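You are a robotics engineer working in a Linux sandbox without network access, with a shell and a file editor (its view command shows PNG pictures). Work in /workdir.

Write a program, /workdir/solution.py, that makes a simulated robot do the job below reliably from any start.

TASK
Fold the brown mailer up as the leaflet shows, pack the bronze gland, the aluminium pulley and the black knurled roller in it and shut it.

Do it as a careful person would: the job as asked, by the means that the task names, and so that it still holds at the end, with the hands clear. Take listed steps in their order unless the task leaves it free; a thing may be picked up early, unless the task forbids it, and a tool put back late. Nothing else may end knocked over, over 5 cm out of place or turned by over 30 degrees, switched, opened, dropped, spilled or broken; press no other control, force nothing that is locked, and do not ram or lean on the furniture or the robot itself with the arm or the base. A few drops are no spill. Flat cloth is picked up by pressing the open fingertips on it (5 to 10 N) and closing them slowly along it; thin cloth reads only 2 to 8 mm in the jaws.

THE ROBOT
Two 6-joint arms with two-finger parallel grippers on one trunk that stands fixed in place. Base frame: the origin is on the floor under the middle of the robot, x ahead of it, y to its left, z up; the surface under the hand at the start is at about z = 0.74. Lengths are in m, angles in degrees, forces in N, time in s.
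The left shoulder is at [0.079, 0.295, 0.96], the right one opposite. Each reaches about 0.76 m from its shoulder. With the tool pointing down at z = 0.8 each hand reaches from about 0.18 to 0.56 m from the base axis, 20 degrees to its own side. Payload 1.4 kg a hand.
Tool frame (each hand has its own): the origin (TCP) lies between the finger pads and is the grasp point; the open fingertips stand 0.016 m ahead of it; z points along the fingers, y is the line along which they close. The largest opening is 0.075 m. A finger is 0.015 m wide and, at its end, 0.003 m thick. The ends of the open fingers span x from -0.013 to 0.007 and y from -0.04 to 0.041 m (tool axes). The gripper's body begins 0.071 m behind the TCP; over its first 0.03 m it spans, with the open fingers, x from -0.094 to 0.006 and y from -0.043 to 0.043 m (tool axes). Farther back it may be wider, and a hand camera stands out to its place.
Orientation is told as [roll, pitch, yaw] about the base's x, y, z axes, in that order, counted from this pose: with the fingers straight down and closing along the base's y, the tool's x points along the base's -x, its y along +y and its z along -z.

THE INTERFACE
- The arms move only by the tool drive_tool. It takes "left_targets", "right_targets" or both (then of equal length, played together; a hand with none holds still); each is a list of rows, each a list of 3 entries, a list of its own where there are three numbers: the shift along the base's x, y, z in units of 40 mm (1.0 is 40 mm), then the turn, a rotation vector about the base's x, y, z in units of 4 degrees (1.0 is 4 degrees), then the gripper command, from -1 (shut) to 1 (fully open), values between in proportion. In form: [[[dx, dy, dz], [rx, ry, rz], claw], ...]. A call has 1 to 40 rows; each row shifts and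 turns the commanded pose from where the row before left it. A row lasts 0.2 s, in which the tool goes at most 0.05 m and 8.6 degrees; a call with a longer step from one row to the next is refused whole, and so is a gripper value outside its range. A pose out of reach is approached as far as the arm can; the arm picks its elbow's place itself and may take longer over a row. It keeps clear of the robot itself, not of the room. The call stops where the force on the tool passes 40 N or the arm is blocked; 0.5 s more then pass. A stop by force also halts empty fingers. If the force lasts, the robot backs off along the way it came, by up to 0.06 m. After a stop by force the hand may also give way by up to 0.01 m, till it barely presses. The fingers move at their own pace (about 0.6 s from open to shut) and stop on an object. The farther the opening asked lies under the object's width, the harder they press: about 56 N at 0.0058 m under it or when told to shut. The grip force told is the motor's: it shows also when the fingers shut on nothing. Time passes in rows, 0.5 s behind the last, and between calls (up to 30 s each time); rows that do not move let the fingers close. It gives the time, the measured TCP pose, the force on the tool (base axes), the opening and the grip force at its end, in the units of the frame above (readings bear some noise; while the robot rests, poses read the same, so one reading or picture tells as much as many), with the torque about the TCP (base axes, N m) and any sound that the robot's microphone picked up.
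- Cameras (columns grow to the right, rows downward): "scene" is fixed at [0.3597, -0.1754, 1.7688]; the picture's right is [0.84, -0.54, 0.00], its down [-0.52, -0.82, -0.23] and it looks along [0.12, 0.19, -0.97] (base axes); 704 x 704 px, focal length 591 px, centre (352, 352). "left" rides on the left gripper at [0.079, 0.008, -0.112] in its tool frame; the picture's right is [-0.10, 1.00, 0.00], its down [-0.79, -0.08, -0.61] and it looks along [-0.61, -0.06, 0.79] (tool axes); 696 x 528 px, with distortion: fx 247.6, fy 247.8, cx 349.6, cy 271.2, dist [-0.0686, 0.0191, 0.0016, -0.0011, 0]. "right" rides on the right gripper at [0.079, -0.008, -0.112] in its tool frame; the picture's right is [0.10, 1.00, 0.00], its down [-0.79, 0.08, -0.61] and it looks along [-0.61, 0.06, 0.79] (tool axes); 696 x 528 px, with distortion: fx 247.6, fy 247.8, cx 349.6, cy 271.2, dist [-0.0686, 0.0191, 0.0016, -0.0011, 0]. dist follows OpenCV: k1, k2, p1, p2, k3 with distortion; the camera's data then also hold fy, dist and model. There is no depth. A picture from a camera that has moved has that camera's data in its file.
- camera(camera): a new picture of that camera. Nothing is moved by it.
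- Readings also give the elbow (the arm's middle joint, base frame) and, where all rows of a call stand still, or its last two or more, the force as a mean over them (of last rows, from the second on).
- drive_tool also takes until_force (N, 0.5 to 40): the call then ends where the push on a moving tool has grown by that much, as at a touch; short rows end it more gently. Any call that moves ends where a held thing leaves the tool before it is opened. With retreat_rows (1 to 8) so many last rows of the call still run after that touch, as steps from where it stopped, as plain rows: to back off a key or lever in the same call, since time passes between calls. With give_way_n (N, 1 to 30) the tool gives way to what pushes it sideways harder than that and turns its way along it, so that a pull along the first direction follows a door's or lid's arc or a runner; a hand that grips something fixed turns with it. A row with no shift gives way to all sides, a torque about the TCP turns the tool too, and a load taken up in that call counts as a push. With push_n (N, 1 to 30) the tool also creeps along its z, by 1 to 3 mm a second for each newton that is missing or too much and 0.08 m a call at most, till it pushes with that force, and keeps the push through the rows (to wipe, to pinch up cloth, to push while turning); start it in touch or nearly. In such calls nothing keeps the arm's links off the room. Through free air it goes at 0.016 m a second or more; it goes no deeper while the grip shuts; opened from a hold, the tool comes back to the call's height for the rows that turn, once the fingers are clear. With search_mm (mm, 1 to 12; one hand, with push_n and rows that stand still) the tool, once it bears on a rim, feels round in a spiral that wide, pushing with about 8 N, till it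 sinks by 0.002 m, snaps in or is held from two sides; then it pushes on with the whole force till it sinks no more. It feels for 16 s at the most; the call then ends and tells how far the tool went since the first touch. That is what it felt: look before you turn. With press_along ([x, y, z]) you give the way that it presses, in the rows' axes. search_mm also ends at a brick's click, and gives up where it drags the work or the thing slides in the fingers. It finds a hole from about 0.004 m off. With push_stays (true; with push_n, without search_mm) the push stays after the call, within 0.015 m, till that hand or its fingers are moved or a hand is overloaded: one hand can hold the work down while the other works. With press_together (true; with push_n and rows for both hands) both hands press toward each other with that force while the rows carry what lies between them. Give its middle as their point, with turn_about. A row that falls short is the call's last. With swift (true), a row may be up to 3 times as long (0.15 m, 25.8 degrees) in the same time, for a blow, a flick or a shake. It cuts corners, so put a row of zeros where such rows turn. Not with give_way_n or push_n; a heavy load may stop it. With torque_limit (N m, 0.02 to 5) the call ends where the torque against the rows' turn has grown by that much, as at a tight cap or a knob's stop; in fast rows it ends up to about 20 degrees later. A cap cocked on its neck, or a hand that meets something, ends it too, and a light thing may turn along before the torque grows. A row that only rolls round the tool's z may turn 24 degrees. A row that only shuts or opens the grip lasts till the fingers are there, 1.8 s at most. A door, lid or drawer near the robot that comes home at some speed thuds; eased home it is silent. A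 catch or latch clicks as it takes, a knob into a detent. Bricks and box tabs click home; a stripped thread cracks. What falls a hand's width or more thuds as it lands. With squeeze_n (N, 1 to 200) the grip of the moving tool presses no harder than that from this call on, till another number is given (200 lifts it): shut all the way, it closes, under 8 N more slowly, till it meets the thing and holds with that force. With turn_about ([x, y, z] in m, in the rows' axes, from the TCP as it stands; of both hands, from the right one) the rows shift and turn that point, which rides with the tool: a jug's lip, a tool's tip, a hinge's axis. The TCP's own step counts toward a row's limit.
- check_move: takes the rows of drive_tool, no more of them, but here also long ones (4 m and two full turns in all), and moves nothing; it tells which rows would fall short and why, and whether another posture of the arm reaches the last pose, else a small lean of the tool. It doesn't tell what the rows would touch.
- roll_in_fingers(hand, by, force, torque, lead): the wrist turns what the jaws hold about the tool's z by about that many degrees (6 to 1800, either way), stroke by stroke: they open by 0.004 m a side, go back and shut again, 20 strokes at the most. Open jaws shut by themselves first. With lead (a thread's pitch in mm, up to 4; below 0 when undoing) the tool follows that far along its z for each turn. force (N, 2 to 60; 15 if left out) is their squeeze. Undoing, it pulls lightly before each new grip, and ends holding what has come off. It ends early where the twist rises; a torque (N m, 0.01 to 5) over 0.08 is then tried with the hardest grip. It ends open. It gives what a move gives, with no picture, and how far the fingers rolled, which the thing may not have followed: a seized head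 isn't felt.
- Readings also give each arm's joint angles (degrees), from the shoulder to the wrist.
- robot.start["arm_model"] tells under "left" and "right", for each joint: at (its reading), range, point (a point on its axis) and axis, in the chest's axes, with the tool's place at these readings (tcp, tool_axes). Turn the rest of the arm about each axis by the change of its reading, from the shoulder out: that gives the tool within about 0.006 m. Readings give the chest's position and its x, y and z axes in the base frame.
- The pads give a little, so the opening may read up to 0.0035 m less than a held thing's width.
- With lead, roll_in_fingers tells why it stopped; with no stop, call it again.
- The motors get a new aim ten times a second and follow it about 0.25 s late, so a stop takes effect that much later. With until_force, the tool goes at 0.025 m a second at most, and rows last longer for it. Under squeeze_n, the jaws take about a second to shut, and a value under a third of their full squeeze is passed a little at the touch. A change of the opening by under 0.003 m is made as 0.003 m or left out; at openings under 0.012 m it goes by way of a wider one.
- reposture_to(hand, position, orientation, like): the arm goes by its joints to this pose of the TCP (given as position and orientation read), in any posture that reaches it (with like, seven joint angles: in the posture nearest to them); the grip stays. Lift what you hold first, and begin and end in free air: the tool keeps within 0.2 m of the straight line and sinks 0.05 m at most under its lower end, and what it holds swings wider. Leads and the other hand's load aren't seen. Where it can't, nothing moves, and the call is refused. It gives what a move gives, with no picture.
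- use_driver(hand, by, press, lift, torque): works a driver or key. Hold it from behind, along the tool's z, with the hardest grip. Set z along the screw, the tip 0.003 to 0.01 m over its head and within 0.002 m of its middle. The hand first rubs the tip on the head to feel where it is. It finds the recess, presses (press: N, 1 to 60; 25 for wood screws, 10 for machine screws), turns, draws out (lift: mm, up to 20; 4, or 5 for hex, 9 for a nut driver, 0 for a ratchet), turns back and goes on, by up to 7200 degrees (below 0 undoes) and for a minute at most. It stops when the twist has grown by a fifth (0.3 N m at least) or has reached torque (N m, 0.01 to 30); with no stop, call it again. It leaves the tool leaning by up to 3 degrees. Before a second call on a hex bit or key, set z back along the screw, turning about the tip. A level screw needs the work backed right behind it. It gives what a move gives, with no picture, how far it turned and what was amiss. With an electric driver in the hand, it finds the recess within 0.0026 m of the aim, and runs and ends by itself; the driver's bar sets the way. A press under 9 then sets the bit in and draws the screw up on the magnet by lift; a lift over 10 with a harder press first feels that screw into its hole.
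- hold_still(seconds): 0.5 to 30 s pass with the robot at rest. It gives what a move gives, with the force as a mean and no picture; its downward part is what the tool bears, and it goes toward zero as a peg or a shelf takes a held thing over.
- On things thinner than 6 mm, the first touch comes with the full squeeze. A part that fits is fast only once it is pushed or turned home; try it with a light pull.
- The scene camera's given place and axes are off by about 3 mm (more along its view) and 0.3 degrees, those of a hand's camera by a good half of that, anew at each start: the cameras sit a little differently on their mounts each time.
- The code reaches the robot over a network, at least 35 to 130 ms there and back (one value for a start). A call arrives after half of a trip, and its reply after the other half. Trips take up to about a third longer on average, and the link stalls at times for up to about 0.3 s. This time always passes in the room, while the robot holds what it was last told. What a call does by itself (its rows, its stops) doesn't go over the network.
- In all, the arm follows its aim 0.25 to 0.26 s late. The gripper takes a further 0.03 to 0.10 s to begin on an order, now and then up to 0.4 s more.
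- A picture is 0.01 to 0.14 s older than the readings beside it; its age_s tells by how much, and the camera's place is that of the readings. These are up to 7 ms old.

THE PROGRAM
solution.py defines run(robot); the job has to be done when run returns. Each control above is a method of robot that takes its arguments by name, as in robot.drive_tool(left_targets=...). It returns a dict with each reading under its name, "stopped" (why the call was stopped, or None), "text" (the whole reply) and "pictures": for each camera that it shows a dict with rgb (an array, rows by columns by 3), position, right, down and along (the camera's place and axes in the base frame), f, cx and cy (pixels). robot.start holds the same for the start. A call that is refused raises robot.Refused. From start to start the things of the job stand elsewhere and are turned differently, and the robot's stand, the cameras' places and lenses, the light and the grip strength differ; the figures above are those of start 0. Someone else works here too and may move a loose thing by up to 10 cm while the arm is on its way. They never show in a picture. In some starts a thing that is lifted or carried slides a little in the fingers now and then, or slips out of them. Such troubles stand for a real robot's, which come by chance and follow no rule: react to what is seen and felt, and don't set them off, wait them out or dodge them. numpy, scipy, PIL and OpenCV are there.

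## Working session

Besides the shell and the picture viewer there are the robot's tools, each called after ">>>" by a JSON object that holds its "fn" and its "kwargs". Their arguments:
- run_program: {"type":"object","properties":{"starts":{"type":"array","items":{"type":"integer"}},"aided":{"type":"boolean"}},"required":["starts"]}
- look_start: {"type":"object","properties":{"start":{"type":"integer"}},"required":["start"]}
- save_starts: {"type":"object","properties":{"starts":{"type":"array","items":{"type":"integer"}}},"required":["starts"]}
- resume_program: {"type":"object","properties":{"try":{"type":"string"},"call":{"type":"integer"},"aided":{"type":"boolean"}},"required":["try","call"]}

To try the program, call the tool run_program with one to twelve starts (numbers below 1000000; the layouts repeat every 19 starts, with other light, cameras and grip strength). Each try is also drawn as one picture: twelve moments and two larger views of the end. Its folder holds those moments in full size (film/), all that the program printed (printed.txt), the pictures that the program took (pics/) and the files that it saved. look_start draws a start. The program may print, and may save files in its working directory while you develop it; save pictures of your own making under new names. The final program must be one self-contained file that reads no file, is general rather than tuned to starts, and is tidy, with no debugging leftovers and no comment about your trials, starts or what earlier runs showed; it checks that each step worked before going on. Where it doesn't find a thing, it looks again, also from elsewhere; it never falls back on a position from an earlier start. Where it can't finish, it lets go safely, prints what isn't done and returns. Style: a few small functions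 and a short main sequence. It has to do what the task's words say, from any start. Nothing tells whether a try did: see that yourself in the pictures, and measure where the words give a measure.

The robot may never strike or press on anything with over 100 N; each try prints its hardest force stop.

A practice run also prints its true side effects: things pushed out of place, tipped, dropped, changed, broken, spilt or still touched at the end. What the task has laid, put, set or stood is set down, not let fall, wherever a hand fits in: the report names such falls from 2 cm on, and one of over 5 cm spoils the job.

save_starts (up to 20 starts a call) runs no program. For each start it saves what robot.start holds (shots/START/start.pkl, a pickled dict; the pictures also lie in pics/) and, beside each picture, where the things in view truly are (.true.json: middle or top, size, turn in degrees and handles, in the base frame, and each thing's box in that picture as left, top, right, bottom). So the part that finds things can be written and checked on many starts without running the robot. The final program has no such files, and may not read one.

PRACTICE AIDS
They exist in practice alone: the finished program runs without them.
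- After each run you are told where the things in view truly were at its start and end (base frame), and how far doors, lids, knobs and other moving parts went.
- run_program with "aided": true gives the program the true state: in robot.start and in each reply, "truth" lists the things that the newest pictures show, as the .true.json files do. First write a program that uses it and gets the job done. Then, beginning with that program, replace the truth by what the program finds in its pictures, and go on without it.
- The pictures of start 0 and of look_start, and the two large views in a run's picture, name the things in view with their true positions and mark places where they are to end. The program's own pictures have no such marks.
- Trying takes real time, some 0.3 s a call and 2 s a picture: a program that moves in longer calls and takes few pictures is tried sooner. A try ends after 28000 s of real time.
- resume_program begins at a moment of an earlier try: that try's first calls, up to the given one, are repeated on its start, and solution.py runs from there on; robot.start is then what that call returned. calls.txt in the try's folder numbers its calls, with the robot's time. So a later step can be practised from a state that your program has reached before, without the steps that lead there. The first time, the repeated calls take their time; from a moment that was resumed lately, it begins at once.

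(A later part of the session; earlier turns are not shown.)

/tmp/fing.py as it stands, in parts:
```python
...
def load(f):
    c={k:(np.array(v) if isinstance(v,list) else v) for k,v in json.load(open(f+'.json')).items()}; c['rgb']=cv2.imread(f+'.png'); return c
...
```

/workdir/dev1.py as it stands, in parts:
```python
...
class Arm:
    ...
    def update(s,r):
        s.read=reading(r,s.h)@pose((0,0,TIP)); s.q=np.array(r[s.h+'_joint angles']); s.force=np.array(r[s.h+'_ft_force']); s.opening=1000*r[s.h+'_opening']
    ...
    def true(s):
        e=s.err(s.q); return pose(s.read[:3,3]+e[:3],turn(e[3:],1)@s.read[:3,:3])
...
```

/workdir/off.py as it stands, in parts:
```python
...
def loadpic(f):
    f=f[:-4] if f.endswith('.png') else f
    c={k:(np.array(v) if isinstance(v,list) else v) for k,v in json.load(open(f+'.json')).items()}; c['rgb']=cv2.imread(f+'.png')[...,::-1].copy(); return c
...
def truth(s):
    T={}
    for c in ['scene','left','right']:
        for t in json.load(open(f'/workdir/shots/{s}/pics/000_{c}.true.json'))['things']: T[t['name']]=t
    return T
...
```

```bash
cd /workdir; cat dry.py; cat mk.sh; cat cal.py | head -80; cat res.py
```

```text
import sys,pickle,importlib.util,io,contextlib,traceback
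from hand import *
from off import truth
from fit0 import reading
class Fake:
    class Refused(Exception): pass
    angle=60
    def __init__(s,n):
        s.start=pickle.load(open(f'/workdir/shots/{n%19}/start.pkl','rb')); s.truth=list(truth(n%19).values()); s.start['truth']=s.truth
        s.T={h:reading(s.start,h) for h in('left','right')}; s.q={h:np.array(s.start[h+'_joint angles']) for h in s.T}; s.g={h:1 for h in s.T}; s.n=0; s.t=0
    def reply(s):
        r=dict(s.start,stopped=None,text='',time=s.t)
        for h,T in s.T.items():
            r[h+'_position']=list(T[:3,3]/1000); r[h+'_orientation']=list(Rotation.from_matrix(T[:3,:3]@TOOL_DOWN).as_euler('xyz',degrees=True)); r[h+'_joint angles']=list(s.q[h]); r[h+'_opening']=(s.g[h]+1)*.0375; r[h+'_ft_force']=[0,0,9.]
        return r
    def camera(s,camera): return s.reply()
    def hold_still(s,seconds): return s.reply()
    def drive_tool(s,left_targets=None,right_targets=None,**kw):
        rows={h:v for h,v in(('left',left_targets),('right',right_targets)) if v}; s.n+=1; W={}; N=len(list(rows.values())[0]); s.t+=N*.2+.6
        def note(k,v,i,extra=''):
            if k not in W or v<W[k][0]: W[k]=(v,f'{k}={v:.0f}@{i+1}/{N}{extra}')
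        for i in range(N):
            for h,v in rows.items():
                d,r,g=v[i]; T=s.T[h]; s.T[h]=pose(T[:3,3]+40*np.array(d),turn(r,4)@T[:3,:3]); s.g[h]=g
                if np.linalg.norm(d)>1.25 or np.linalg.norm(r)>2.15: note('STEP',0,i)
                s.q[h],e=ik(h,s.T[h]@pose((0,0,TIP)),s.q[h]); lim=np.array(ARM[h]['range']); m=np.minimum(s.q[h]-lim[:,0],lim[:,1]-s.q[h])[JOINTS]
                if e>1: note(h[0]+' UNREACH',-e,i,f' J{m.argmin()+1}')
                elif m.min()<4: note(h[0]+f' J{m.argmin()+1}',m.min(),i)
            if i%3 and i<N-1: continue
            A={}
            for h in s.T:
                A[h]={n:place(s.T[h],v) for n,v in hand_parts((s.g[h]+1)*37.5).items() if n[:2] not in('f1','f3')}; P,Ax,_=joint_axes(ARM[h],s.q[h])
                A[h].update(drum=cyl(P[5],Ax[5],34,-5,47),j4=cyl(P[4],Ax[4],34,-35,35))
                if h in rows:
                    for k,v in A[h].items():
                        v=dense(v); d=min(np.where((v[:,2]>800)&(v[:,2]<890),v[:,0]-178,99).min(),np.where((v[:,2]>890)&(abs(v[:,1])<200),v[:,0]-150,99).min())
                        if d<8: note(h[0]+' keepout',d,i,' '+k)
            for a,v in A['left'].items():
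                for b,u in A['right'].items():
                    if np.linalg.norm(v.mean(0)-u.mean(0))<140:
                        d=min(sd(v,dense(u)),sd(u,dense(v)))
                        if d<8: note('hands',d,i,f' {a}-{b}')
        if W:
            ln=[f.lineno-s.base for f in traceback.extract_stack() if f.filename.endswith('solution.py') and f.name!='go']
            print(f'call {s.n} e.py:{ln}',*[v[1] for v in W.values()],sep='  ',file=sys.stderr)
        return s.reply()
spec=importlib.util.spec_from_file_location('sol','/workdir/solution.py'); m=importlib.util.module_from_spec(spec); spec.loader.exec_module(m)
f=Fake(int(sys.argv[1])); f.base=len(open('solution.py').readlines())-len(open('e.py').readlines())
with contextlib.redirect_stdout(io.StringIO()): m.run(f)
print('dry ok',f.n,'calls',round(f.t),'s')
#!/bin/bash
cd /workdir; cat "$@" | grep -v '^from geo import' > /workdir/solution.py; python3 -m py_compile solution.py
CAL={(16, 'left'): [0.84, -0.6, 1.8, -0.66, 3.43, 1.06, 6.22, -4.0, 3.1, -0.86, -0.4, 0.09, 0.03, -0.05, 0.01], (16, 'right'): [0.02, -0.63, 1.28, -1.37, -0.12, 1.59, 0.38, -2.88, 2.06, 0.97, -1.33, -3.09, 0.08, 0.28, 0.1], (10, 'left'): [-0.48, -0.1, 0.9, -1.15, -1.08, -3.91, 0.45, -2.22, 2.86, -2.06, 1.2, 1.02, 0.19, -0.07, -0.03], (10, 'right'): [-0.33, -1.01, 2.1, 1.61, -0.75, 3.89, 17.03, -3.8, 0.36, 1.23, -2.06, 1.17, 0.23, 0.27, 0.16], (11, 'left'): [0.6, -0.33, 1.7, 1.53, 1.38, 0.21, 15.57, -0.89, 2.72, -0.44, -0.49, -1.28, 0.18, -0.0, 0.03], (11, 'right'): [-0.14, -0.41, 0.8, 2.52, 0.42, 1.32, 14.59, 2.23, -1.99, -1.87, 0.11, 1.56, 0.01, 0.08, 0.0]}
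ARM={'left': {'at': [15.37, 12.53, 0.0, 97.27, 70.15, 90.02, 15.37], 'range': [[-148.0, 173.0], [-88.0, 118.0], [0.0, 0.0], [2.0, 175.0], [-88.0, 88.0], [2.0, 178.0], [-118.0, 118.0]], 'point': [[0.06, 0.3, -0.0409], [0.0793, 0.2947, 0.0], [0.0793, 0.2947, 0.0], [0.1345, 0.2795, 0.2577], [0.3764, 0.213, 0.2312], [0.4145, 0.2026, 0.1572], [0.3765, 0.213, 0.1219]], 'axis': [[0.0, 0.0, -1.0], [0.265, 0.9643, 0.0], [0.0, 0.0, 0.0], [0.265, 0.9643, 0.0], [0.265, 0.9643, 0.0], [0.9643, -0.265, 0.0009], [-0.001, -0.0001, 1.0]], 'slides': [False, False, False, False, False, False, False], 'tcp': [0.3326, 0.2131, -0.0091], 'tool_axes': [[-1.0, -0.0001, -0.001], [-0.0001, 1.0, 0.0001], [0.001, 0.0001, -1.0]]}, 'right': {'at': [46.22, 21.23, 0.0, 81.17, 77.44, 89.7, 45.97], 'range': [[-148.0, 173.0], [-88.0, 118.0], [0.0, 0.0], [2.0, 175.0], [-88.0, 88.0], [2.0, 178.0], [-118.0, 118.0]], 'point': [[0.06, -0.3, -0.0409], [0.0738, -0.2855, 0.0], [0.0738, -0.2855, 0.0], [0.14, -0.2165, 0.2461], [0.3145, -0.0345, 0.2521], [0.342, -0.0058, 0.1782], [0.3146, -0.0341, 0.1428]], 'axis': [[0.0, 0.0, 1.0], [-0.7219, 0.6919, 0.0], [0.0, 0.0, 0.0], [-0.7219, 0.6919, 0.0], [-0.7219, 0.6919, 0.0], [-0.6919, -0.7219, -0.0029], [-0.0017, 0.0057, -1.0]], 'slides': [False, False, False, False, False, False, False], 'tcp': [0.2703, -0.0336, 0.0119], 'tool_axes': [[-1.0, -0.0044, 0.0017], [-0.0044, 1.0, 0.0057], [-0.0017, 0.0057, -1.0]]}}
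"res.py RUN CALL|t=TIME : writes state.py for a resume"
import sys,pickle,numpy as np
from off import rundir
d=rundir(sys.argv[1]); C=[(int(l.split()[0]),float(l.split()[1]),l.split()[3]) for l in open(d+'/calls.txt') if l[0].isdigit()]
a=sys.argv[2]; n,t,k=[c for c in C if c[1]<=float(a[2:])+.06][-1] if a.startswith('t=') else C[-1] if a=='end' else [c for c in C if c[0]==int(a)][0]
log=pickle.load(open(d+'/log.pkl','rb')); i=max(i for i,e in enumerate(log) if e['time']<=t+.11); e=log[i]; T=log[min(i+1,len(log)-1)]['T']
open('state.py','w').write('STATE='+repr(dict(arm=e['arm'],T={k:{x:v[x] for x in v if x in('name','centre','yaw','tilt','now')} for k,v in T.items()}))+'\n'); print(d.split('/')[-1],'call',n,t,k,'log',e['time'])
```

```bash
cd /workdir; sed -n 208,322p dev1.py
```

```text
    ok={s:((P[...,0]>max(265,edge+20))&(np.hypot(P[...,0]-60,P[...,1]+300*s)<500)&(np.hypot(P[...,0]-60,P[...,1]+300*s)>240)).all(0) for s in(-1,1)}
    gap,i,j=max(((P[:,i,1]-P[:,j,1]).min(),i,j) for i in np.flatnonzero(ok[-1]) for j in np.flatnonzero(ok[1])); print('stroke',now,e,SPOTS[i],SPOTS[j],gap)
    T={-1:P[:,i]-[0,0,740],1:P[:,j]-[0,0,740]}; M=d.M; d.M=BASE; up=lambda z:V(0,0,z); R={s:presser(s,max(T[s],key=lambda p:np.hypot(p[0]-60,p[1]+300*s))) for s in T}
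    both=lambda f,**k:d.go(**{H[s]:f(s,T[s],R[s]) for s in T},**k)
    both(lambda s,t,R:[(t[0]+up(60),R,-1),(t[0]+up(8),R)],step=40,tag='-')
    drag=lambda a,b:(b-a)/max(np.linalg.norm(b-a),1)*(0.35*press+1.5)
    both(lambda s,t,R:[(t[0]+up(2),R,up(-press)),(t[0]+up(2),R,up(-press))],step=10,tag='-')
    both(lambda s,t,R:[(b+up(2),R,up(-press)+drag(a,b)) for a,b in zip(t,t[1:])],step=15,tag='slide')
    both(lambda s,t,R:[(t[-1]+up(2),R,up(-press)),(t[-1]+up(4),R),(t[-1]+up(70),R)],step=25,tag='-')
    d.M=M
    if d.fake: d.T['brown mailer'].update(centre=[goal[0]/1000,goal[1]/1000,.741],yaw=goal[2])
    d.look('left','right','scene',quiet=True); d.frame()
def shift(d,goal,edge,tol=(12,4),**k):
    for n in range(8):
        now=where(d); e=V(*goal)-now; e[2]=wrap(e[2])
        if np.hypot(*e[:2])<tol[0] and abs(e[2])<tol[1]: print('at',now); return
        f=1 if d.fake else 1.15; slide(d,now+e*min(f,42/max(abs(e[2]),1)),edge,**k)
def front(d):
    h='right'; p=V(22,-47,3); Q=lambda a:hand(1,0,-a,90); at=(0,-38.5,0); F=(0,3,-24); go=lambda *w,**k:d.go(**{h:list(w)},**k)
    R=lambda a:hand(-1,I(a,[20,60,140],[58,55,25]),0,0,I(a,[20,90,140],[95,100,115]))
    C=lambda a,f=0,r=0:(polar((-55,-54,1.5),(0,-1,0),a,r or I(a,[20,45,130],[51,52,54]),I(a,[20,50],[-9,-3])),R(a),polar((0,0,0),(0,-1,0),a,0,f))
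    d.go(left=[(V(-55,-190,70),R(0),-1),(V(-55,-185,25),R(0))],right=[(p+[0,0,60]-Q(-2)@V(*at),Q(-2),1),(p+[0,0,15]-Q(-2)@V(*at),Q(-2))],tag='-')
    p=p+settle(d,h,p+[0,0,6],Q(-2),at); print(d.tip(h,at),d.arm[h].opening)
    go((p,Q(-2)),(p,Q(-2),(0,0,F[2])),off=at,step=10,tag='-')
    go((p,Q(-2),-1,F),off=at,squeeze_n=14,tag='-'); o=d.arm[h].opening
    for A in((6,12),(17,22)): go(*[(p,Q(a),-1,F,dict(M=(-0.25,0,0))) for a in A],off=(0,-(o/2+2),0),step=10,squeeze_n=14,tag=f'rolled {o}'); print(d.r['right_grip_force'])
    d.look(h)
    assert d.A['F']>12
    d.go(left=[(V(-55,-135,10),R(0)),C(17),C(23)],step=15,tag='under'); d.look('left')
    go((p,Q(22),1,(0,0,-15)),off=at,squeeze_n=200,tag='-')
    go((p,Q(22)),(p+[0,25,35],Q(25)),off=at,step=20,tag='-')
    hold(d,1,(-15,15),hand(1,0,-25,90),above=35,n=20); L(d); assert d.A['F']>8; d.frame()
    sweep(d,'left',C,(35,50,65,80,95,110,125,140,147),6,9); L(d); assert d.fake or d.A['F']>120
    d.robot.hold_still(seconds=20); L(d)
    d.go(left=[C(a) for a in(135,120,100,80,62)]+[C(62,0,90),(V(-100,-230,130),hand(-1,30,0,0,80))],step=30,tag='-'); away(d,1,110); L(d,'front'); d.frame()
def carry(d,goal,s=1,X=25):
    "grip the front wall and move the box"
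    h=H[s]; a=d.A['F'] if not d.fake else 80; R=hand(s,8,3,90); p=polar((s*X,-54,1.5),(0,-1,0),max(a,85),42); go=lambda *w,**k:d.go(**{h:list(w)},**k)
    go((p-70*R[:,2],R,0),(p,R),step=25,tag='-'); go((p,R,-1),squeeze_n=15,tag='grip')
    now=where(d); e=V(*goal)-now; e[2]=wrap(e[2]); W=[np.linalg.inv(d.M)@planar(*(now+e*t)) for t in np.linspace(0,1,2+int(abs(e[2])/12))[1:]]
    go(*[(place(T,p),T[:3,:3]@R) for T in W],step=25,tag='carried'); p,R=place(W[-1],p),W[-1][:3,:3]@R
    go((p,R,0),squeeze_n=200,tag='-'); go((p-70*R[:,2],R),step=25,tag='-')
    if d.fake: d.T['brown mailer'].update(centre=[goal[0]/1000,goal[1]/1000,.741],yaw=goal[2])
    L(d,'carried'); d.frame(); print('at',where(d))
def back1(d):
    R=lambda a:hand(-1,60,0,0,I(a,[0,60,100],[22,5,-5])); C=lambda a,X=-62:(polar((X,54,1.5),(0,1,0),a,186,-8),R(a))
    d.go(left=[(V(-200,100,110),R(0),-1),(V(-130,235,60),R(0))],tag='-')
    def under(): d.go(left=[C(6,-120),C(6),C(13)],step=20,tag='under'); d.look('left')
    back_pinch(d,1,under)
    hold(d,1,(55,-10),hand(1,30,8,90),above=60,n=15); d.look('left','right'); d.frame(); assert d.A['B']>6
    d.go(left=[C(a) for a in(20,30,45,60,75,90)],step=20); L(d)
    d.go(left=[C(a) for a in(75,60,45,33)]+[C(33,-130)],step=25,tag='-'); away(d,1,110); L(d,'back1'); d.frame(); assert d.A['B']>25

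def sweep(d,h,C,angles,f,most):
    "follow the arc C(a)=(tip,R) in steps, learning the load from the lag"
    side=np.zeros(3)
    for a in angles:
        p,R=C(a)[:2]; n=C(a+1)[0]-C(a-1)[0]; n/=np.linalg.norm(n); side-=n*(side@n)
        d.go(**{h:[(p+side,R,f*n)]},step=12,tag='-'); e=(p-d.tip(h))*(not d.fake)
        f=np.clip(f+0.2*(e@n),0.01,most); side+=np.clip(0.6*(e-n*(e@n)),-4,4); print(f'  sw{a} {e@n:.0f} {e-n*(e@n)} f{f:.1f}',end='')
    print()
def wall_pose(s,a,X=40,out=35,r=42): return polar((s*X,-54,1.5),(0,-1,0),a,r),hand(s,out,90-a,90)
def grip_front(d,s,a=82):
    h=H[s]; p,R=wall_pose(s,d.A['F'] if not d.fake else 83); go=lambda *w,**k:d.go(**{h:list(w)},**k)
    go((p+[0,0,80],R,-0.1),(p+[0,0,40],R),step=30,tag='-'); e=settle(d,h,p,R); d.jaws(h,0,squeeze_n=30); go((*wall_pose(s,a),(0,0,-4)),step=10,tag='-')
def free_front(d,s,to=None,o=26):
    h=H[s]; T=np.linalg.inv(d.M)@d.arm[h].true(); p,R=T[:3,3],T[:3,:3]
    d.go(**{h:[(p,R)]},tag='-'); d.jaws(h,o,squeeze_n=200); d.go(**{h:[(p+[0,0,50],R),(p+[0,0,50]+(to or [s*90,0,40]),R)]},step=25,tag='-')
def nudge(d,s,to=98,frm=60):
    h=H[s]; R=lambda a:hand(s,62,0,0,I(a,[45,100],[15,-5])); C=lambda a,X=60:(polar((s*X,54,1.5),(0,1,0),a,150,-6),R(a))
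    d.go(**{h:[(V(s*200,100,140),R(50),-1),C(frm,180),C(frm)]+[C(a) for a in(72,80)]},step=25,tag='-'); d.go(**{h:[(*C(to),V(0,-1,0))]},step=8,tag='nudged'); L(d)
    d.go(**{h:[C(a) for a in(80,75)]+[C(75,180)]},step=15,tag='-'); L(d)
def chain_up(d,s):
    h,g=H[s],H[-s]; p,Q=wall_pose(-s,86); T=pose((0,0,10))@about((0,54,0),turn('x',-12)@turn('y',-3*s))
    R=lambda a:hand(s,I(a,[20,50,90],[58,52,25]),I(a,[20,60],[0,20]),0)
    C=lambda a:(polar((s*98.3,-10,1.5),(s,0,0),a,118,I(a,[20,50],[-9,-3])),R(a))
    d.go(**{g:[(place(T,p),T[:3,:3]@Q)],h:[(V(s*250,-10,120),R(0),-1)]},step=25,tag='lifted')
    d.go(**{h:[(V(s*262,-10,50),R(0)),(V(s*255,-10,12),R(0)),(V(s*220,-10,12),R(0))]},step=15,tag='under'); L(d)
    d.go(**{g:[(p,Q),(p,Q,(0,0,-4))],h:[C(17),C(22)]},step=8,tag='set'); L(d); d.frame()
    d.go(**{h:[C(a) for a in(35,50,65,80,90)]},step=15,tag='up'); L(d,'up')
def lid_pose(s,a,back=0):
    R=hand(s,72,a-90,90); return polar((s*75,54,1.5),(0,1,0),a,118)-back*R[:,2],R
def grip_lid(d,s,to=90):
    h=H[s]; b=d.A['B'] if not d.fake else 72; go=lambda *w,**k:d.go(**{h:list(w)},**k)
    go((*lid_pose(s,b,110),0.5),step=30,tag='-'); go(lid_pose(s,b,40),step=25,tag='-'); p,R=lid_pose(s,b); e=settle(d,h,p,R); go((p+e,R,-1),squeeze_n=25,tag='grip lid')
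    go(*[(*lid_pose(s,a),(0,0,-5)) for a in np.linspace(b,to,4)],step=10,tag='upright'); L(d)
def free_lid(d,s,b=88):
    h=H[s]; go=lambda *w,**k:d.go(**{h:list(w)},**k)
    go(lid_pose(s,b),tag='-'); go((*lid_pose(s,b),0.7),squeeze_n=200,tag='-'); go(lid_pose(s,b-4,110),step=25,tag='-')
def roll(d,s):
    h,g=H[s],H[-s]; go=lambda *w,**k:d.go(**{h:list(w)},**k)
    def W(X,z,lean,F=(0,0),o=48): return V(s*X,I(z,[30,100],[28,10]),z),hand(s,lean,I(z,[30,100],[46,35]),0),o/37.5-1,V(s*F[0],0,F[1]-1e-3),dict(at=(0,s*o/2,0))
    go(*[W(101,116,25,o=o) for o in(10,20,30,40,48)],step=10,tag='-')
    go(W(85,112,25,(-2.5,0)),W(70,99,25,(-2,-2)),W(66,78,25,(-1,-4)),W(65,68,25,(0,-4.5)),step=8,tag='90'); L(d)
    go(W(56,65,25,(-2,-4)),W(54,47,15,(-2,-3)),step=8,tag='120'); L(d)
    go(W(53,32,8,(-2,-2)),step=8,tag='135'); L(d)
    P=lambda o,f,z:palm(s,f,z,100-o/2-1)
    for o,z in((34,28),(21,28)): d.jaws(h,o); go(P(o,0,z),step=8,tag=f'{o}',soft=True)
    seat(d,s)
def seat(d,s):
    h=H[s]; go=lambda *w,**k:d.go(**{h:list(w)},**k)
    d.jaws(h,0,n=3,squeeze_n=30); go(palm(s,0,27),step=8,tag='shut',soft=True); d.jaws(h,14); d.jaws(h,0,n=3,squeeze_n=10); L(d)
    for f in(12,20,25):
        go(palm(s,f),step=8,tag=f'{f}',soft=True); print(d.r[h+'_grip_force'])
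        if 'click' in d.r['text']: break
    L(d)
def palm(s,f,z=22,X=94): R=hand(s,0,46,0); return V(s*X,32,z)+R@V(6,0,-75),R,V(0,0,-f-1e-3),dict(at=(6,0,-75))
def clamp_pose(s,z=7,y=13): return V(s*95.5,y,z),hand(s,0,40,0)
def clamp(d,s):
    "hand s pinches both ears on its side and wipes them down to the floor"
    h=H[s]; go=lambda *w,**k:d.go(**{h:list(w)},**k); p,R=clamp_pose(s,24,20)
    go((p+[0,-25,95],R,0.3),(p+[0,-10,35],R),step=30,tag='-'); e=settle(d,h,p,R); L(d)
    d.jaws(h,0,squeeze_n=9); L(d); p=clamp_pose(s)[0]+e
    for f in(8,16): go((p,R,(0,-1,-f)),step=8,tag='wipe',soft=True); L(d)
def unclamp(d,s):
```

```bash
cd /workdir; cat off.py; cat mont.py; cat /tmp/v1.py; cat /tmp/v2.py; ls runs | tail -5; ls shots/0 shots/0/pics; cat shots/0/pics/*scene.true.json | head -60
```

```text
import json,glob,os,pickle,cv2,numpy as np
np.set_printoptions(precision=1,suppress=True,linewidth=200)
def loadpic(f):
    f=f[:-4] if f.endswith('.png') else f
    c={k:(np.array(v) if isinstance(v,list) else v) for k,v in json.load(open(f+'.json')).items()}; c['rgb']=cv2.imread(f+'.png')[...,::-1].copy(); return c
def rundir(r): return sorted(glob.glob('/workdir/runs/*'))[-1] if r=='last' else sorted(glob.glob(f'/workdir/runs/{r}*'))[-1]
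def truth(s):
    T={}
    for c in ['scene','left','right']:
        for t in json.load(open(f'/workdir/shots/{s}/pics/000_{c}.true.json'))['things']: T[t['name']]=t
    return T
def truepose(T):
    from geo import PANELS,pose,turn
    A=[[0,0]];B=[T['brown mailer']['centre'][:2]]
    C={'front ear':(118.8,-85.7),'back ear':(118.8,85.7),'outer wall':(131.4,0),'wall top':(167.8,0),'inner wall':(203.5,0),'lid wing':(111.2,172.5)}
    for n,t in T.items():
        w=n.split()[2:]
        if w and w[0] in('left','right'): x,y=C[' '.join(w[1:])]; A.append([x if w[0]=='right' else -x,y]); B.append(t['centre'][:2])
    A=np.array(A,float);B=1000*np.array(B); a=A-A.mean(0); b=B-B.mean(0)
    yaw=np.degrees(np.arctan2((a[:,0]*b[:,1]-a[:,1]*b[:,0]).sum(),(a*b).sum())); R=turn('z',yaw)
    return pose([*(B.mean(0)-R[:2,:2]@A.mean(0)),740],R)
import sys,glob,os
from PIL import Image,ImageDraw
run=sys.argv[1]
if run=='last': run=sorted(glob.glob('/workdir/runs/*'))[-1]
elif not os.path.isdir(run): run=sorted(glob.glob(f'/workdir/runs/{run}*'))[-1]
pat=sys.argv[2] if len(sys.argv)>2 else ''
sl=eval('slice('+sys.argv[3]+')') if len(sys.argv)>3 else slice(None)
cols=int(sys.argv[4]) if len(sys.argv)>4 else 3
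w=int(sys.argv[5]) if len(sys.argv)>5 else 520
F=[f for f in sorted(glob.glob(run+'/pics/*.png'),key=lambda f:(int(os.path.basename(f).split('_')[0]),f)) if any(p in os.path.basename(f) for p in pat.split(',')) and '/000_' not in f][sl]
ims=[Image.open(f) for f in F]; ims=[i.resize((w,int(i.height*w/i.width)),Image.LANCZOS) for i in ims]
h=max(i.height for i in ims)
W=Image.new('RGB',(cols*w,h*((len(F)+cols-1)//cols)))
for k,(f,i) in enumerate(zip(F,ims)):
    ImageDraw.Draw(i).text((3,3),os.path.basename(f),fill=(255,255,0)); W.paste(i,((k%cols)*w,(k//cols)*h))
W.save('/workdir/v/a.png'); print(run,len(F))
import sys,time; sys.path.insert(0,'/workdir')
from off import loadpic,truth,truepose
exec(open('/workdir/src/a_geometry.py').read()+open('/workdir/src/b_vision.py').read())
np.set_printoptions(precision=1,suppress=True,linewidth=200)
NONE=np.zeros((0,12,4))
for s in range(19):
    t0=time.time(); M=truepose(truth(s)); tr=vec(*M[:2,3],np.degrees(np.arctan2(M[1,0],M[0,0])))
    p=loadpic(f'/workdir/shots/{s}/pics/000_scene'); v=View(p,table_colour(p),camera_pose(p),(3,3,5,.3,.3,.3),NONE); c0=v.pose
    m=search_place(v,flat_mailer(420,0,0),220,range(0,360,6),8); m0=m
    m,I=refine([v],m,dict(x=50,y=50,yaw=20),(10,6,4,3,2.5))
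    e=lambda m:vec(m['x']-tr[0],m['y']-tr[1],wrap(m['yaw']-tr[2]))
    print(s,e(m0),e(m),difference(c0,v.pose),np.round(agreement([v],m),2),round(time.time()-t0,1))
import sys,time,pickle; sys.path.insert(0,'/workdir')
from off import loadpic,truth,truepose
from cal import CAL
exec(''.join(open('/workdir/src/'+f).read() for f in('a_geometry.py','b_vision.py','c_arms.py')))
np.set_printoptions(precision=1,suppress=True,linewidth=200)
S=pickle.load(open('/workdir/shots/10/start.pkl','rb')); D=pickle.load(open('/tmp/old.pkl','rb'))
TAB={c:table_colour(S['pictures'][c]) for c in('scene','left','right')}
M=truepose(truth(10)); p=S['pictures']['scene']; v=View(p,TAB['scene'],camera_pose(p),(5,.3),np.zeros((0,12,4)))
refine([v],flat_mailer(*M[:2,3],np.degrees(np.arctan2(M[1,0],M[0,0]))),{},(10,6,4,3,2.5)); SCENE=v.pose
A={h:Arm(h,S) for h in('left','right')}
def views(e):
    for h,a in A.items():
        a.angles=e['log']['q'][h][JOINTS]; a.reading=e['log']['read'][h]; c,g,b=e['log']['arm'][h]; a.opening=max((g+1)*37.5,3); a.errors=np.array(CAL[10,h]); a.loaded=np.linalg.norm((np.array(c)-a.reading)[:3,3])>9
    V=[View(loadpic(e['pics'][2]),TAB['scene'],SCENE,(1,.05),A['left'].solids(True)+A['right'].solids(True))]
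    for h,o,f in(('left','right',0),('right','left',1)):
        a=A[h]; p=loadpic(e['pics'][f]); E=a.errors.copy(); R=a.reading[:3,:3]; cam=camera_pose(p); E[9:12]=cam[:3,:3].T@R@E[9:12]; E[12:]=cam[:3,:3].T@R@E[12:]
        V.append(View(p,TAB[h],a.camera(cam,a.angles,E),(5,1.5) if a.loaded else (1,.3),a.solids(False)+A[o].solids(True)))
    return V
def draw(V,m):
    ims=[]
    for v in V:
        im=np.clip(v.colour*[105,110,100],0,255).astype(np.uint8); e=visible_edges(v,m)
        if len(e.pixel):
            st=edge_evidence(v,e,np.arange(-2,2.1),1.5).max(1)
            for p,o,s in zip(e.pixel,e.outer,st): cv2.circle(im,tuple(np.round(p*16).astype(int)),14,(255,0,0) if s<.08 else (0,0,255) if o else (0,255,255),-1,cv2.LINE_AA,4)
        if im.shape[0]>600: c=np.clip(v.project(vec(m['x'],m['y'],760)).astype(int),176,704-176); im=cv2.resize(im[c[1]-176:c[1]+176,c[0]-176:c[0]+176],(528,528))
        ims.append(im)
    return np.hstack(ims)
def test(i,show=None):
    e=D[i]; tr={**flat_mailer(),**e['truth'][0]}; prev={**flat_mailer(),**D[i-1]['truth'][0]}; rng=np.random.default_rng(i)
    sp={n:15 if abs(tr[n]-prev[n])>4 and 'top' not in n else 2 for n in CREASES}; sp.update(x=3,y=3,yaw=2)
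    m0={n:tr[n]+rng.normal()*sp[n]*.7 for n in tr}; V=views(e); t0=time.time(); m=fit_mailer(V,m0,sp)
    err={n:m[n]-tr[n] for n in tr}; sc=agreement(V,m)
    if show is not None: show.append(draw(V,m))
    return f"{i} {e['run']} t{e['t']:.0f} tilt{e['truth'][1]} {vec(err['x'],err['y'],err['yaw'])} B{err['back']:.1f} sh{sc[1]:.2f} "+' '.join(f"{n}:{tr[n]:.0f}{err[n]:+.0f}" for n in CREASES if abs(err[n])>4),err,time.time()-t0,sc[1]
if __name__=='__main__':
    if len(sys.argv)>1:
        show=[]
        for i in sys.argv[1:]: print(test(int(i),show)[0])
        cv2.imwrite('/workdir/v/a.png',np.vstack(show)[...,::-1])
    else:
        R=[test(i) for i in range(1,len(D),2) if D[i]['truth'][1]<2]
        for r in R:
            if ':' in r[0] or max(abs(r[1][k]) for k in('x','y','yaw','back'))>2: print(r[0])
        print(len(R),'median abs',{k:round(float(np.median([abs(r[1][k]) for r in R])),1) for k in R[0][1]},'time',np.mean([r[2] for r in R]),'share',np.percentile([r[3] for r in R],[0,10,50,90])*100)
072_start10
073_start10
074_start10
075_start10
076_start10
shots/0:
pics
start.pkl

shots/0/pics:
000_left.json
000_left.png
000_left.true.json
000_right.json
000_right.png
000_right.true.json
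000_scene.json
000_scene.png
000_scene.true.json
{"time_s": 0.0, "things": [{"name": "brown mailer", "centre": [0.438, 0.074, 0.741], "size": [0.196, 0.108, 0.003], "yaw": -60.0, "tilt": 0, "foot_top_z": [0.74, 0.743], "box": [248, 299, 374, 379]}, {"name": "bronze gland", "centre": [0.469, 0.304, 0.748], "size": [0.054, 0.054, 0.017], "yaw": 146.0, "tilt": 0, "foot_top_z": [0.74, 0.757], "box": [246, 225, 275, 253]}, {"name": "brown mailer inside", "top": [0.442, 0.076, 0.743], "size": [0.152, 0.081], "yaw": -60.0}, {"name": "aluminium pulley", "centre": [0.77, 0.261, 0.748], "size": [0.05, 0.05, 0.017], "yaw": 176.0, "tilt": 0, "foot_top_z": [0.74, 0.757], "box": [394, 163, 421, 191]}, {"name": "black knurled roller", "centre": [0.632, -0.307, 0.748], "size": [0.042, 0.042, 0.017], "yaw": 83.0, "tilt": 0, "foot_top_z": [0.74, 0.757], "box": [513, 460, 541, 486]}, {"name": "brown mailer right front ear", "centre": [0.423, -0.072, 0.741], "handles": [[0.436, -0.085, 0.741]], "moves": "turns", "axis": [-0.87, -0.5, 0.0], "pivot": [0.409, -0.052, 0.741], "now": -0.0, "shut_open": [90.0, 0.0]}, {"name": "brown mailer left wall top", "centre": [0.354, 0.22, 0.741], "moves": "turns", "axis": [0.87, 0.5, 0.0], "pivot": [0.356, 0.216, 0.741], "now": 0.0, "shut_open": [90.0, 0.0], "box": [214, 283, 245, 332]}, {"name": "brown mailer left inner wall", "centre": [0.336, 0.25, 0.741], "handles": [[0.324, 0.272, 0.741]], "moves": "turns", "axis": [0.87, 0.5, 0.0], "pivot": [0.353, 0.222, 0.741], "now": 0.0, "shut_open": [90.0, 0.0], "box": [184, 274, 242, 331]}, {"name": "brown mailer left outer wall", "centre": [0.372, 0.188, 0.741], "moves": "turns", "axis": [0.87, 0.5, 0.0], "pivot": [0.389, 0.159, 0.741], "now": -0.0, "shut_open": [90.0, 0.0], "box": [216, 283, 278, 350]}, {"name":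 "brown mailer front wall", "centre": [0.363, 0.031, 0.741], "moves": "turns", "axis": [-0.5, 0.87, 0.0], "pivot": [0.391, 0.047, 0.741], "now": 0.0, "shut_open": [90.0, 0.0], "box": [231, 351, 304, 405]}, {"name": "brown mailer left front ear", "centre": [0.305, 0.134, 0.741], "handles": [[0.299, 0.152, 0.741]], "moves": "turns", "axis": [0.87, 0.5, 0.0], "pivot": [0.315, 0.112, 0.741], "now": -0.0, "shut_open": [90.0, 0.0], "box": [212, 341, 249, 382]}, {"name": "brown mailer left back ear", "centre": [0.453, 0.22, 0.741], "handles": [[0.441, 0.233, 0.741]], "moves": "turns", "axis": [0.87, 0.5, 0.0], "pivot": [0.467, 0.2, 0.741], "now": 0.0, "shut_open": [90.0, 0.0], "box": [257, 265, 296, 298]}, {"name": "brown mailer right outer wall", "centre": [0.504, -0.04, 0.741], "moves": "turns", "axis": [-0.87, -0.5, 0.0], "pivot": [0.487, -0.011, 0.741], "now": -0.0, "shut_open": [90.0, 0.0], "box": [367, 348, 408, 419]}, {"name": "brown mailer right wall top", "centre": [0.522, -0.071, 0.741], "moves": "turns", "axis": [-0.87, -0.5, 0.0], "pivot": [0.52, -0.068, 0.741], "now": 0.0, "shut_open": [90.0, 0.0], "box": [381, 366, 410, 419]}, {"name": "brown mailer right inner wall", "centre": [0.54, -0.102, 0.741], "handles": [[0.552, -0.124, 0.741]], "moves": "turns", "axis": [-0.87, -0.5, 0.0], "pivot": [0.524, -0.074, 0.741], "now": 0.0, "shut_open": [90.0, 0.0], "box": [384, 368, 442, 434]}, {"name": "brown mailer left lid wing", "centre": [0.532, 0.257, 0.741], "handles": [[0.528, 0.283, 0.741]], "moves": "turns", "axis": [0.87, 0.5, 0.0], "pivot": [0.543, 0.235, 0.741], "now": 0.0, "shut_open": [90.0, 0.0], "box": [286, 224, 325, 270]}]}
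```

```bash
cd /workdir; python3 - <<'E'
import json,glob,collections
from off import *
c=collections.Counter()
for s in range(19):
    T=truth(s); c.update(n for n in T if 'mailer' not in n)
    print(s,[(n[:5],[round(1000*x) for x in T[n]['centre'][:2]],round(1000*T[n]['size'][0]),round(1000*T[n]['size'][2])) for n in T if 'mailer' not in n])
print(c)
ims=[]
for s in range(19):
    p=loadpic(f'shots/{s}/pics/000_scene'); col=[]
    J={t['name']:t for t in json.load(open(f'shots/{s}/pics/000_scene.true.json'))['things']}
    for n in('bronze gland','aluminium pulley','black knurled roller'):
        im=np.zeros((84,84,3),np.uint8)
        if n in J and 'box' in J[n]:
            l,t,r,b=J[n]['box']; im=cv2.resize(cv2.getRectSubPix(p['rgb'],(42,42),((l+r)/2,(t+b)/2)),(84,84),interpolation=cv2.INTER_CUBIC)
        col.append(im)
    ims.append(np.vstack(col))
cv2.imwrite('v/a.png',np.hstack(ims)[...,::-1])
E
ls runs/072_start10/pics | grep png | tr '\n' ' '
```

```text
0 [('bronz', [469, 304], 54, 17), ('alumi', [770, 261], 50, 17), ('black', [632, -307], 42, 17)]
1 [('bronz', [366, 366], 54, 17), ('alumi', [541, 176], 50, 17), ('black', [541, -247], 42, 17)]
2 [('bronz', [443, 372], 54, 17), ('alumi', [562, 320], 50, 17), ('black', [416, -260], 42, 17)]
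3 [('bronz', [375, 171], 54, 17), ('alumi', [547, 244], 50, 17), ('black', [476, -385], 42, 17)]
4 [('bronz', [380, 416], 54, 17), ('alumi', [486, 318], 50, 17), ('black', [382, -178], 42, 17)]
5 [('bronz', [487, 342], 54, 17), ('alumi', [339, 380], 50, 17), ('black', [581, -125], 42, 17)]
6 [('bronz', [621, 323], 54, 17), ('alumi', [325, 308], 50, 17), ('black', [372, -167], 42, 17)]
7 [('bronz', [514, 248], 54, 17), ('alumi', [586, 149], 50, 17), ('black', [381, -418], 42, 17)]
8 [('bronz', [319, 351], 54, 17), ('alumi', [505, 363], 50, 17), ('black', [428, -306], 42, 17)]
9 [('bronz', [473, 302], 54, 17), ('alumi', [536, 180], 50, 17), ('black', [561, -396], 42, 17)]
10 [('bronz', [336, 265], 54, 17), ('alumi', [535, 243], 50, 17), ('black', [556, -235], 42, 17)]
11 [('bronz', [603, 240], 54, 17), ('alumi', [517, 208], 50, 17), ('black', [636, -250], 42, 17)]
12 [('bronz', [477, 348], 54, 17), ('alumi', [478, 262], 50, 17), ('black', [645, -257], 42, 17)]
13 [('bronz', [531, 331], 54, 17), ('alumi', [428, 360], 50, 17), ('black', [456, -191], 42, 17)]
14 [('bronz', [360, 215], 54, 17), ('alumi', [474, 243], 50, 17), ('black', [498, -361], 42, 17)]
15 [('bronz', [366, 162], 54, 17), ('alumi', [528, 380], 50, 17), ('black', [431, -221], 42, 17)]
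16 [('bronz', [540, 201], 54, 17), ('alumi', [314, 379], 50, 17), ('black', [449, -222], 42, 17)]
17 [('bronz', [441, 463], 54, 17), ('alumi', [311, 430], 50, 17), ('black', [507, -155], 42, 17)]
18 [('bronz', [497, 301], 54, 17), ('alumi', [447, 465], 50, 17), ('black', [455, -144], 42, 17)]
Counter({'bronze gland': 19, 'aluminium pulley': 19, 'black knurled roller': 19})
412_left.png 413_right.png 414_scene.png 419_left.png 420_right.png 421_scene.png 424_left.png 425_right.png 426_scene.png 427_left.png 428_right.png 429_scene.png 432_left.png 433_right.png 434_scene.png 436_left.png 437_right.png 438_scene.png 441_left.png 442_right.png 443_scene.png 445_left.png 446_right.png 447_scene.png 464_left.png 465_right.png 466_scene.png 481_left.png 482_right.png 483_scene.png 494_left.png 495_right.png 496_scene.png 497_left.png 498_right.png 499_scene.png 505_left.png 506_right.png 507_scene.png 517_left.png 518_right.png 519_scene.png 522_left.png 523_right.png 524_scene.png 527_left.png 528_right.png 529_scene.png 531_left.png 532_right.png 533_scene.png 537_left.png 538_right.png 539_scene.png 545_left.png 546_right.png 547_scene.png 549_left.png 550_right.png 551_scene.png 555_left.png 556_right.png 557_scene.png 565_left.png 566_right.png 567_scene.png 
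```

View /workdir/v/a.png

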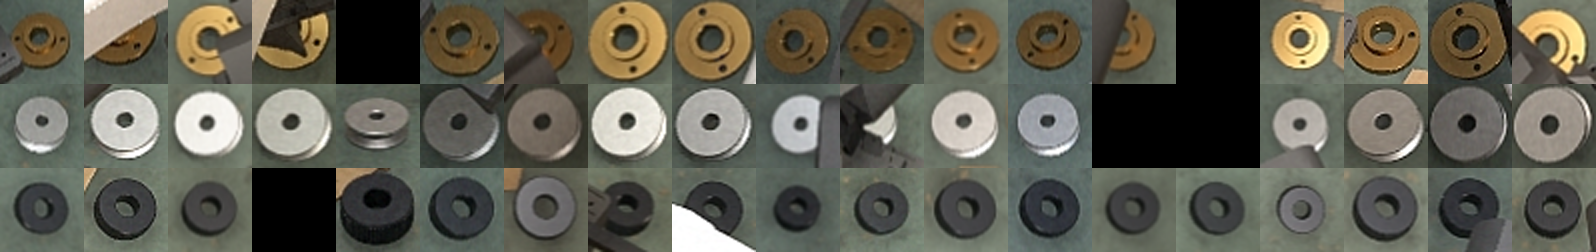

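```bash
cd /workdir; python3 - <<'E'
import cv2,numpy as np,glob
F=['runs/072_start10/pics/'+f+'.png' for f in('464_left','481_left','494_left','495_right','496_scene','466_scene')]
ims=[cv2.resize(cv2.imread(f),(528,400)) for f in F]
cv2.imwrite('v/a.png',np.vstack([np.hstack(ims[:3]),np.hstack(ims[3:])]))
E
ls runs/047*/pics | grep png | head -20 | tr '\n' ' '; tail -30 runs/072_start10/printed.txt | cut -c1-200 | head -5; grep -n "gland\|pulley\|roller" runs/072_start10/printed.txt | cut -c1-200
```

```text
048_left.png 049_right.png 050_scene.png 059_right.png 061_left.png 067_left.png 068_right.png 069_scene.png 080_left.png 081_right.png 082_scene.png 085_left.png 086_right.png 087_scene.png 091_left.png 092_right.png 093_scene.png 100_left.png 101_right.png 102_scene.png   LOOK [ 0. -0.] -91.0 tilt 0 lfe=90 liw=99 llw=-1 low=90 lwt=80 rbe=90 rfe=90 riw=99 rlw=-1 row=90 rwt=80
== packed 508.7
  jaws l 2.4 41.2 
lid held l [-74.3  52.4 120.3] F[-0.7  0.1  7.3] o2
  LOOK [ 0. -1.] -91.0 tilt 0 B=90 lbe=90 liw=99 low=90 lwt=80 rfe=90 rlw=-1 row=90 rwt=80
30:bronze gland [-35.6  16.8  11. ] 0
38:aluminium pulley [40.8 13.7 11. ] 0
44:black knurled roller [ -2.7 -20.   11. ] 0
```

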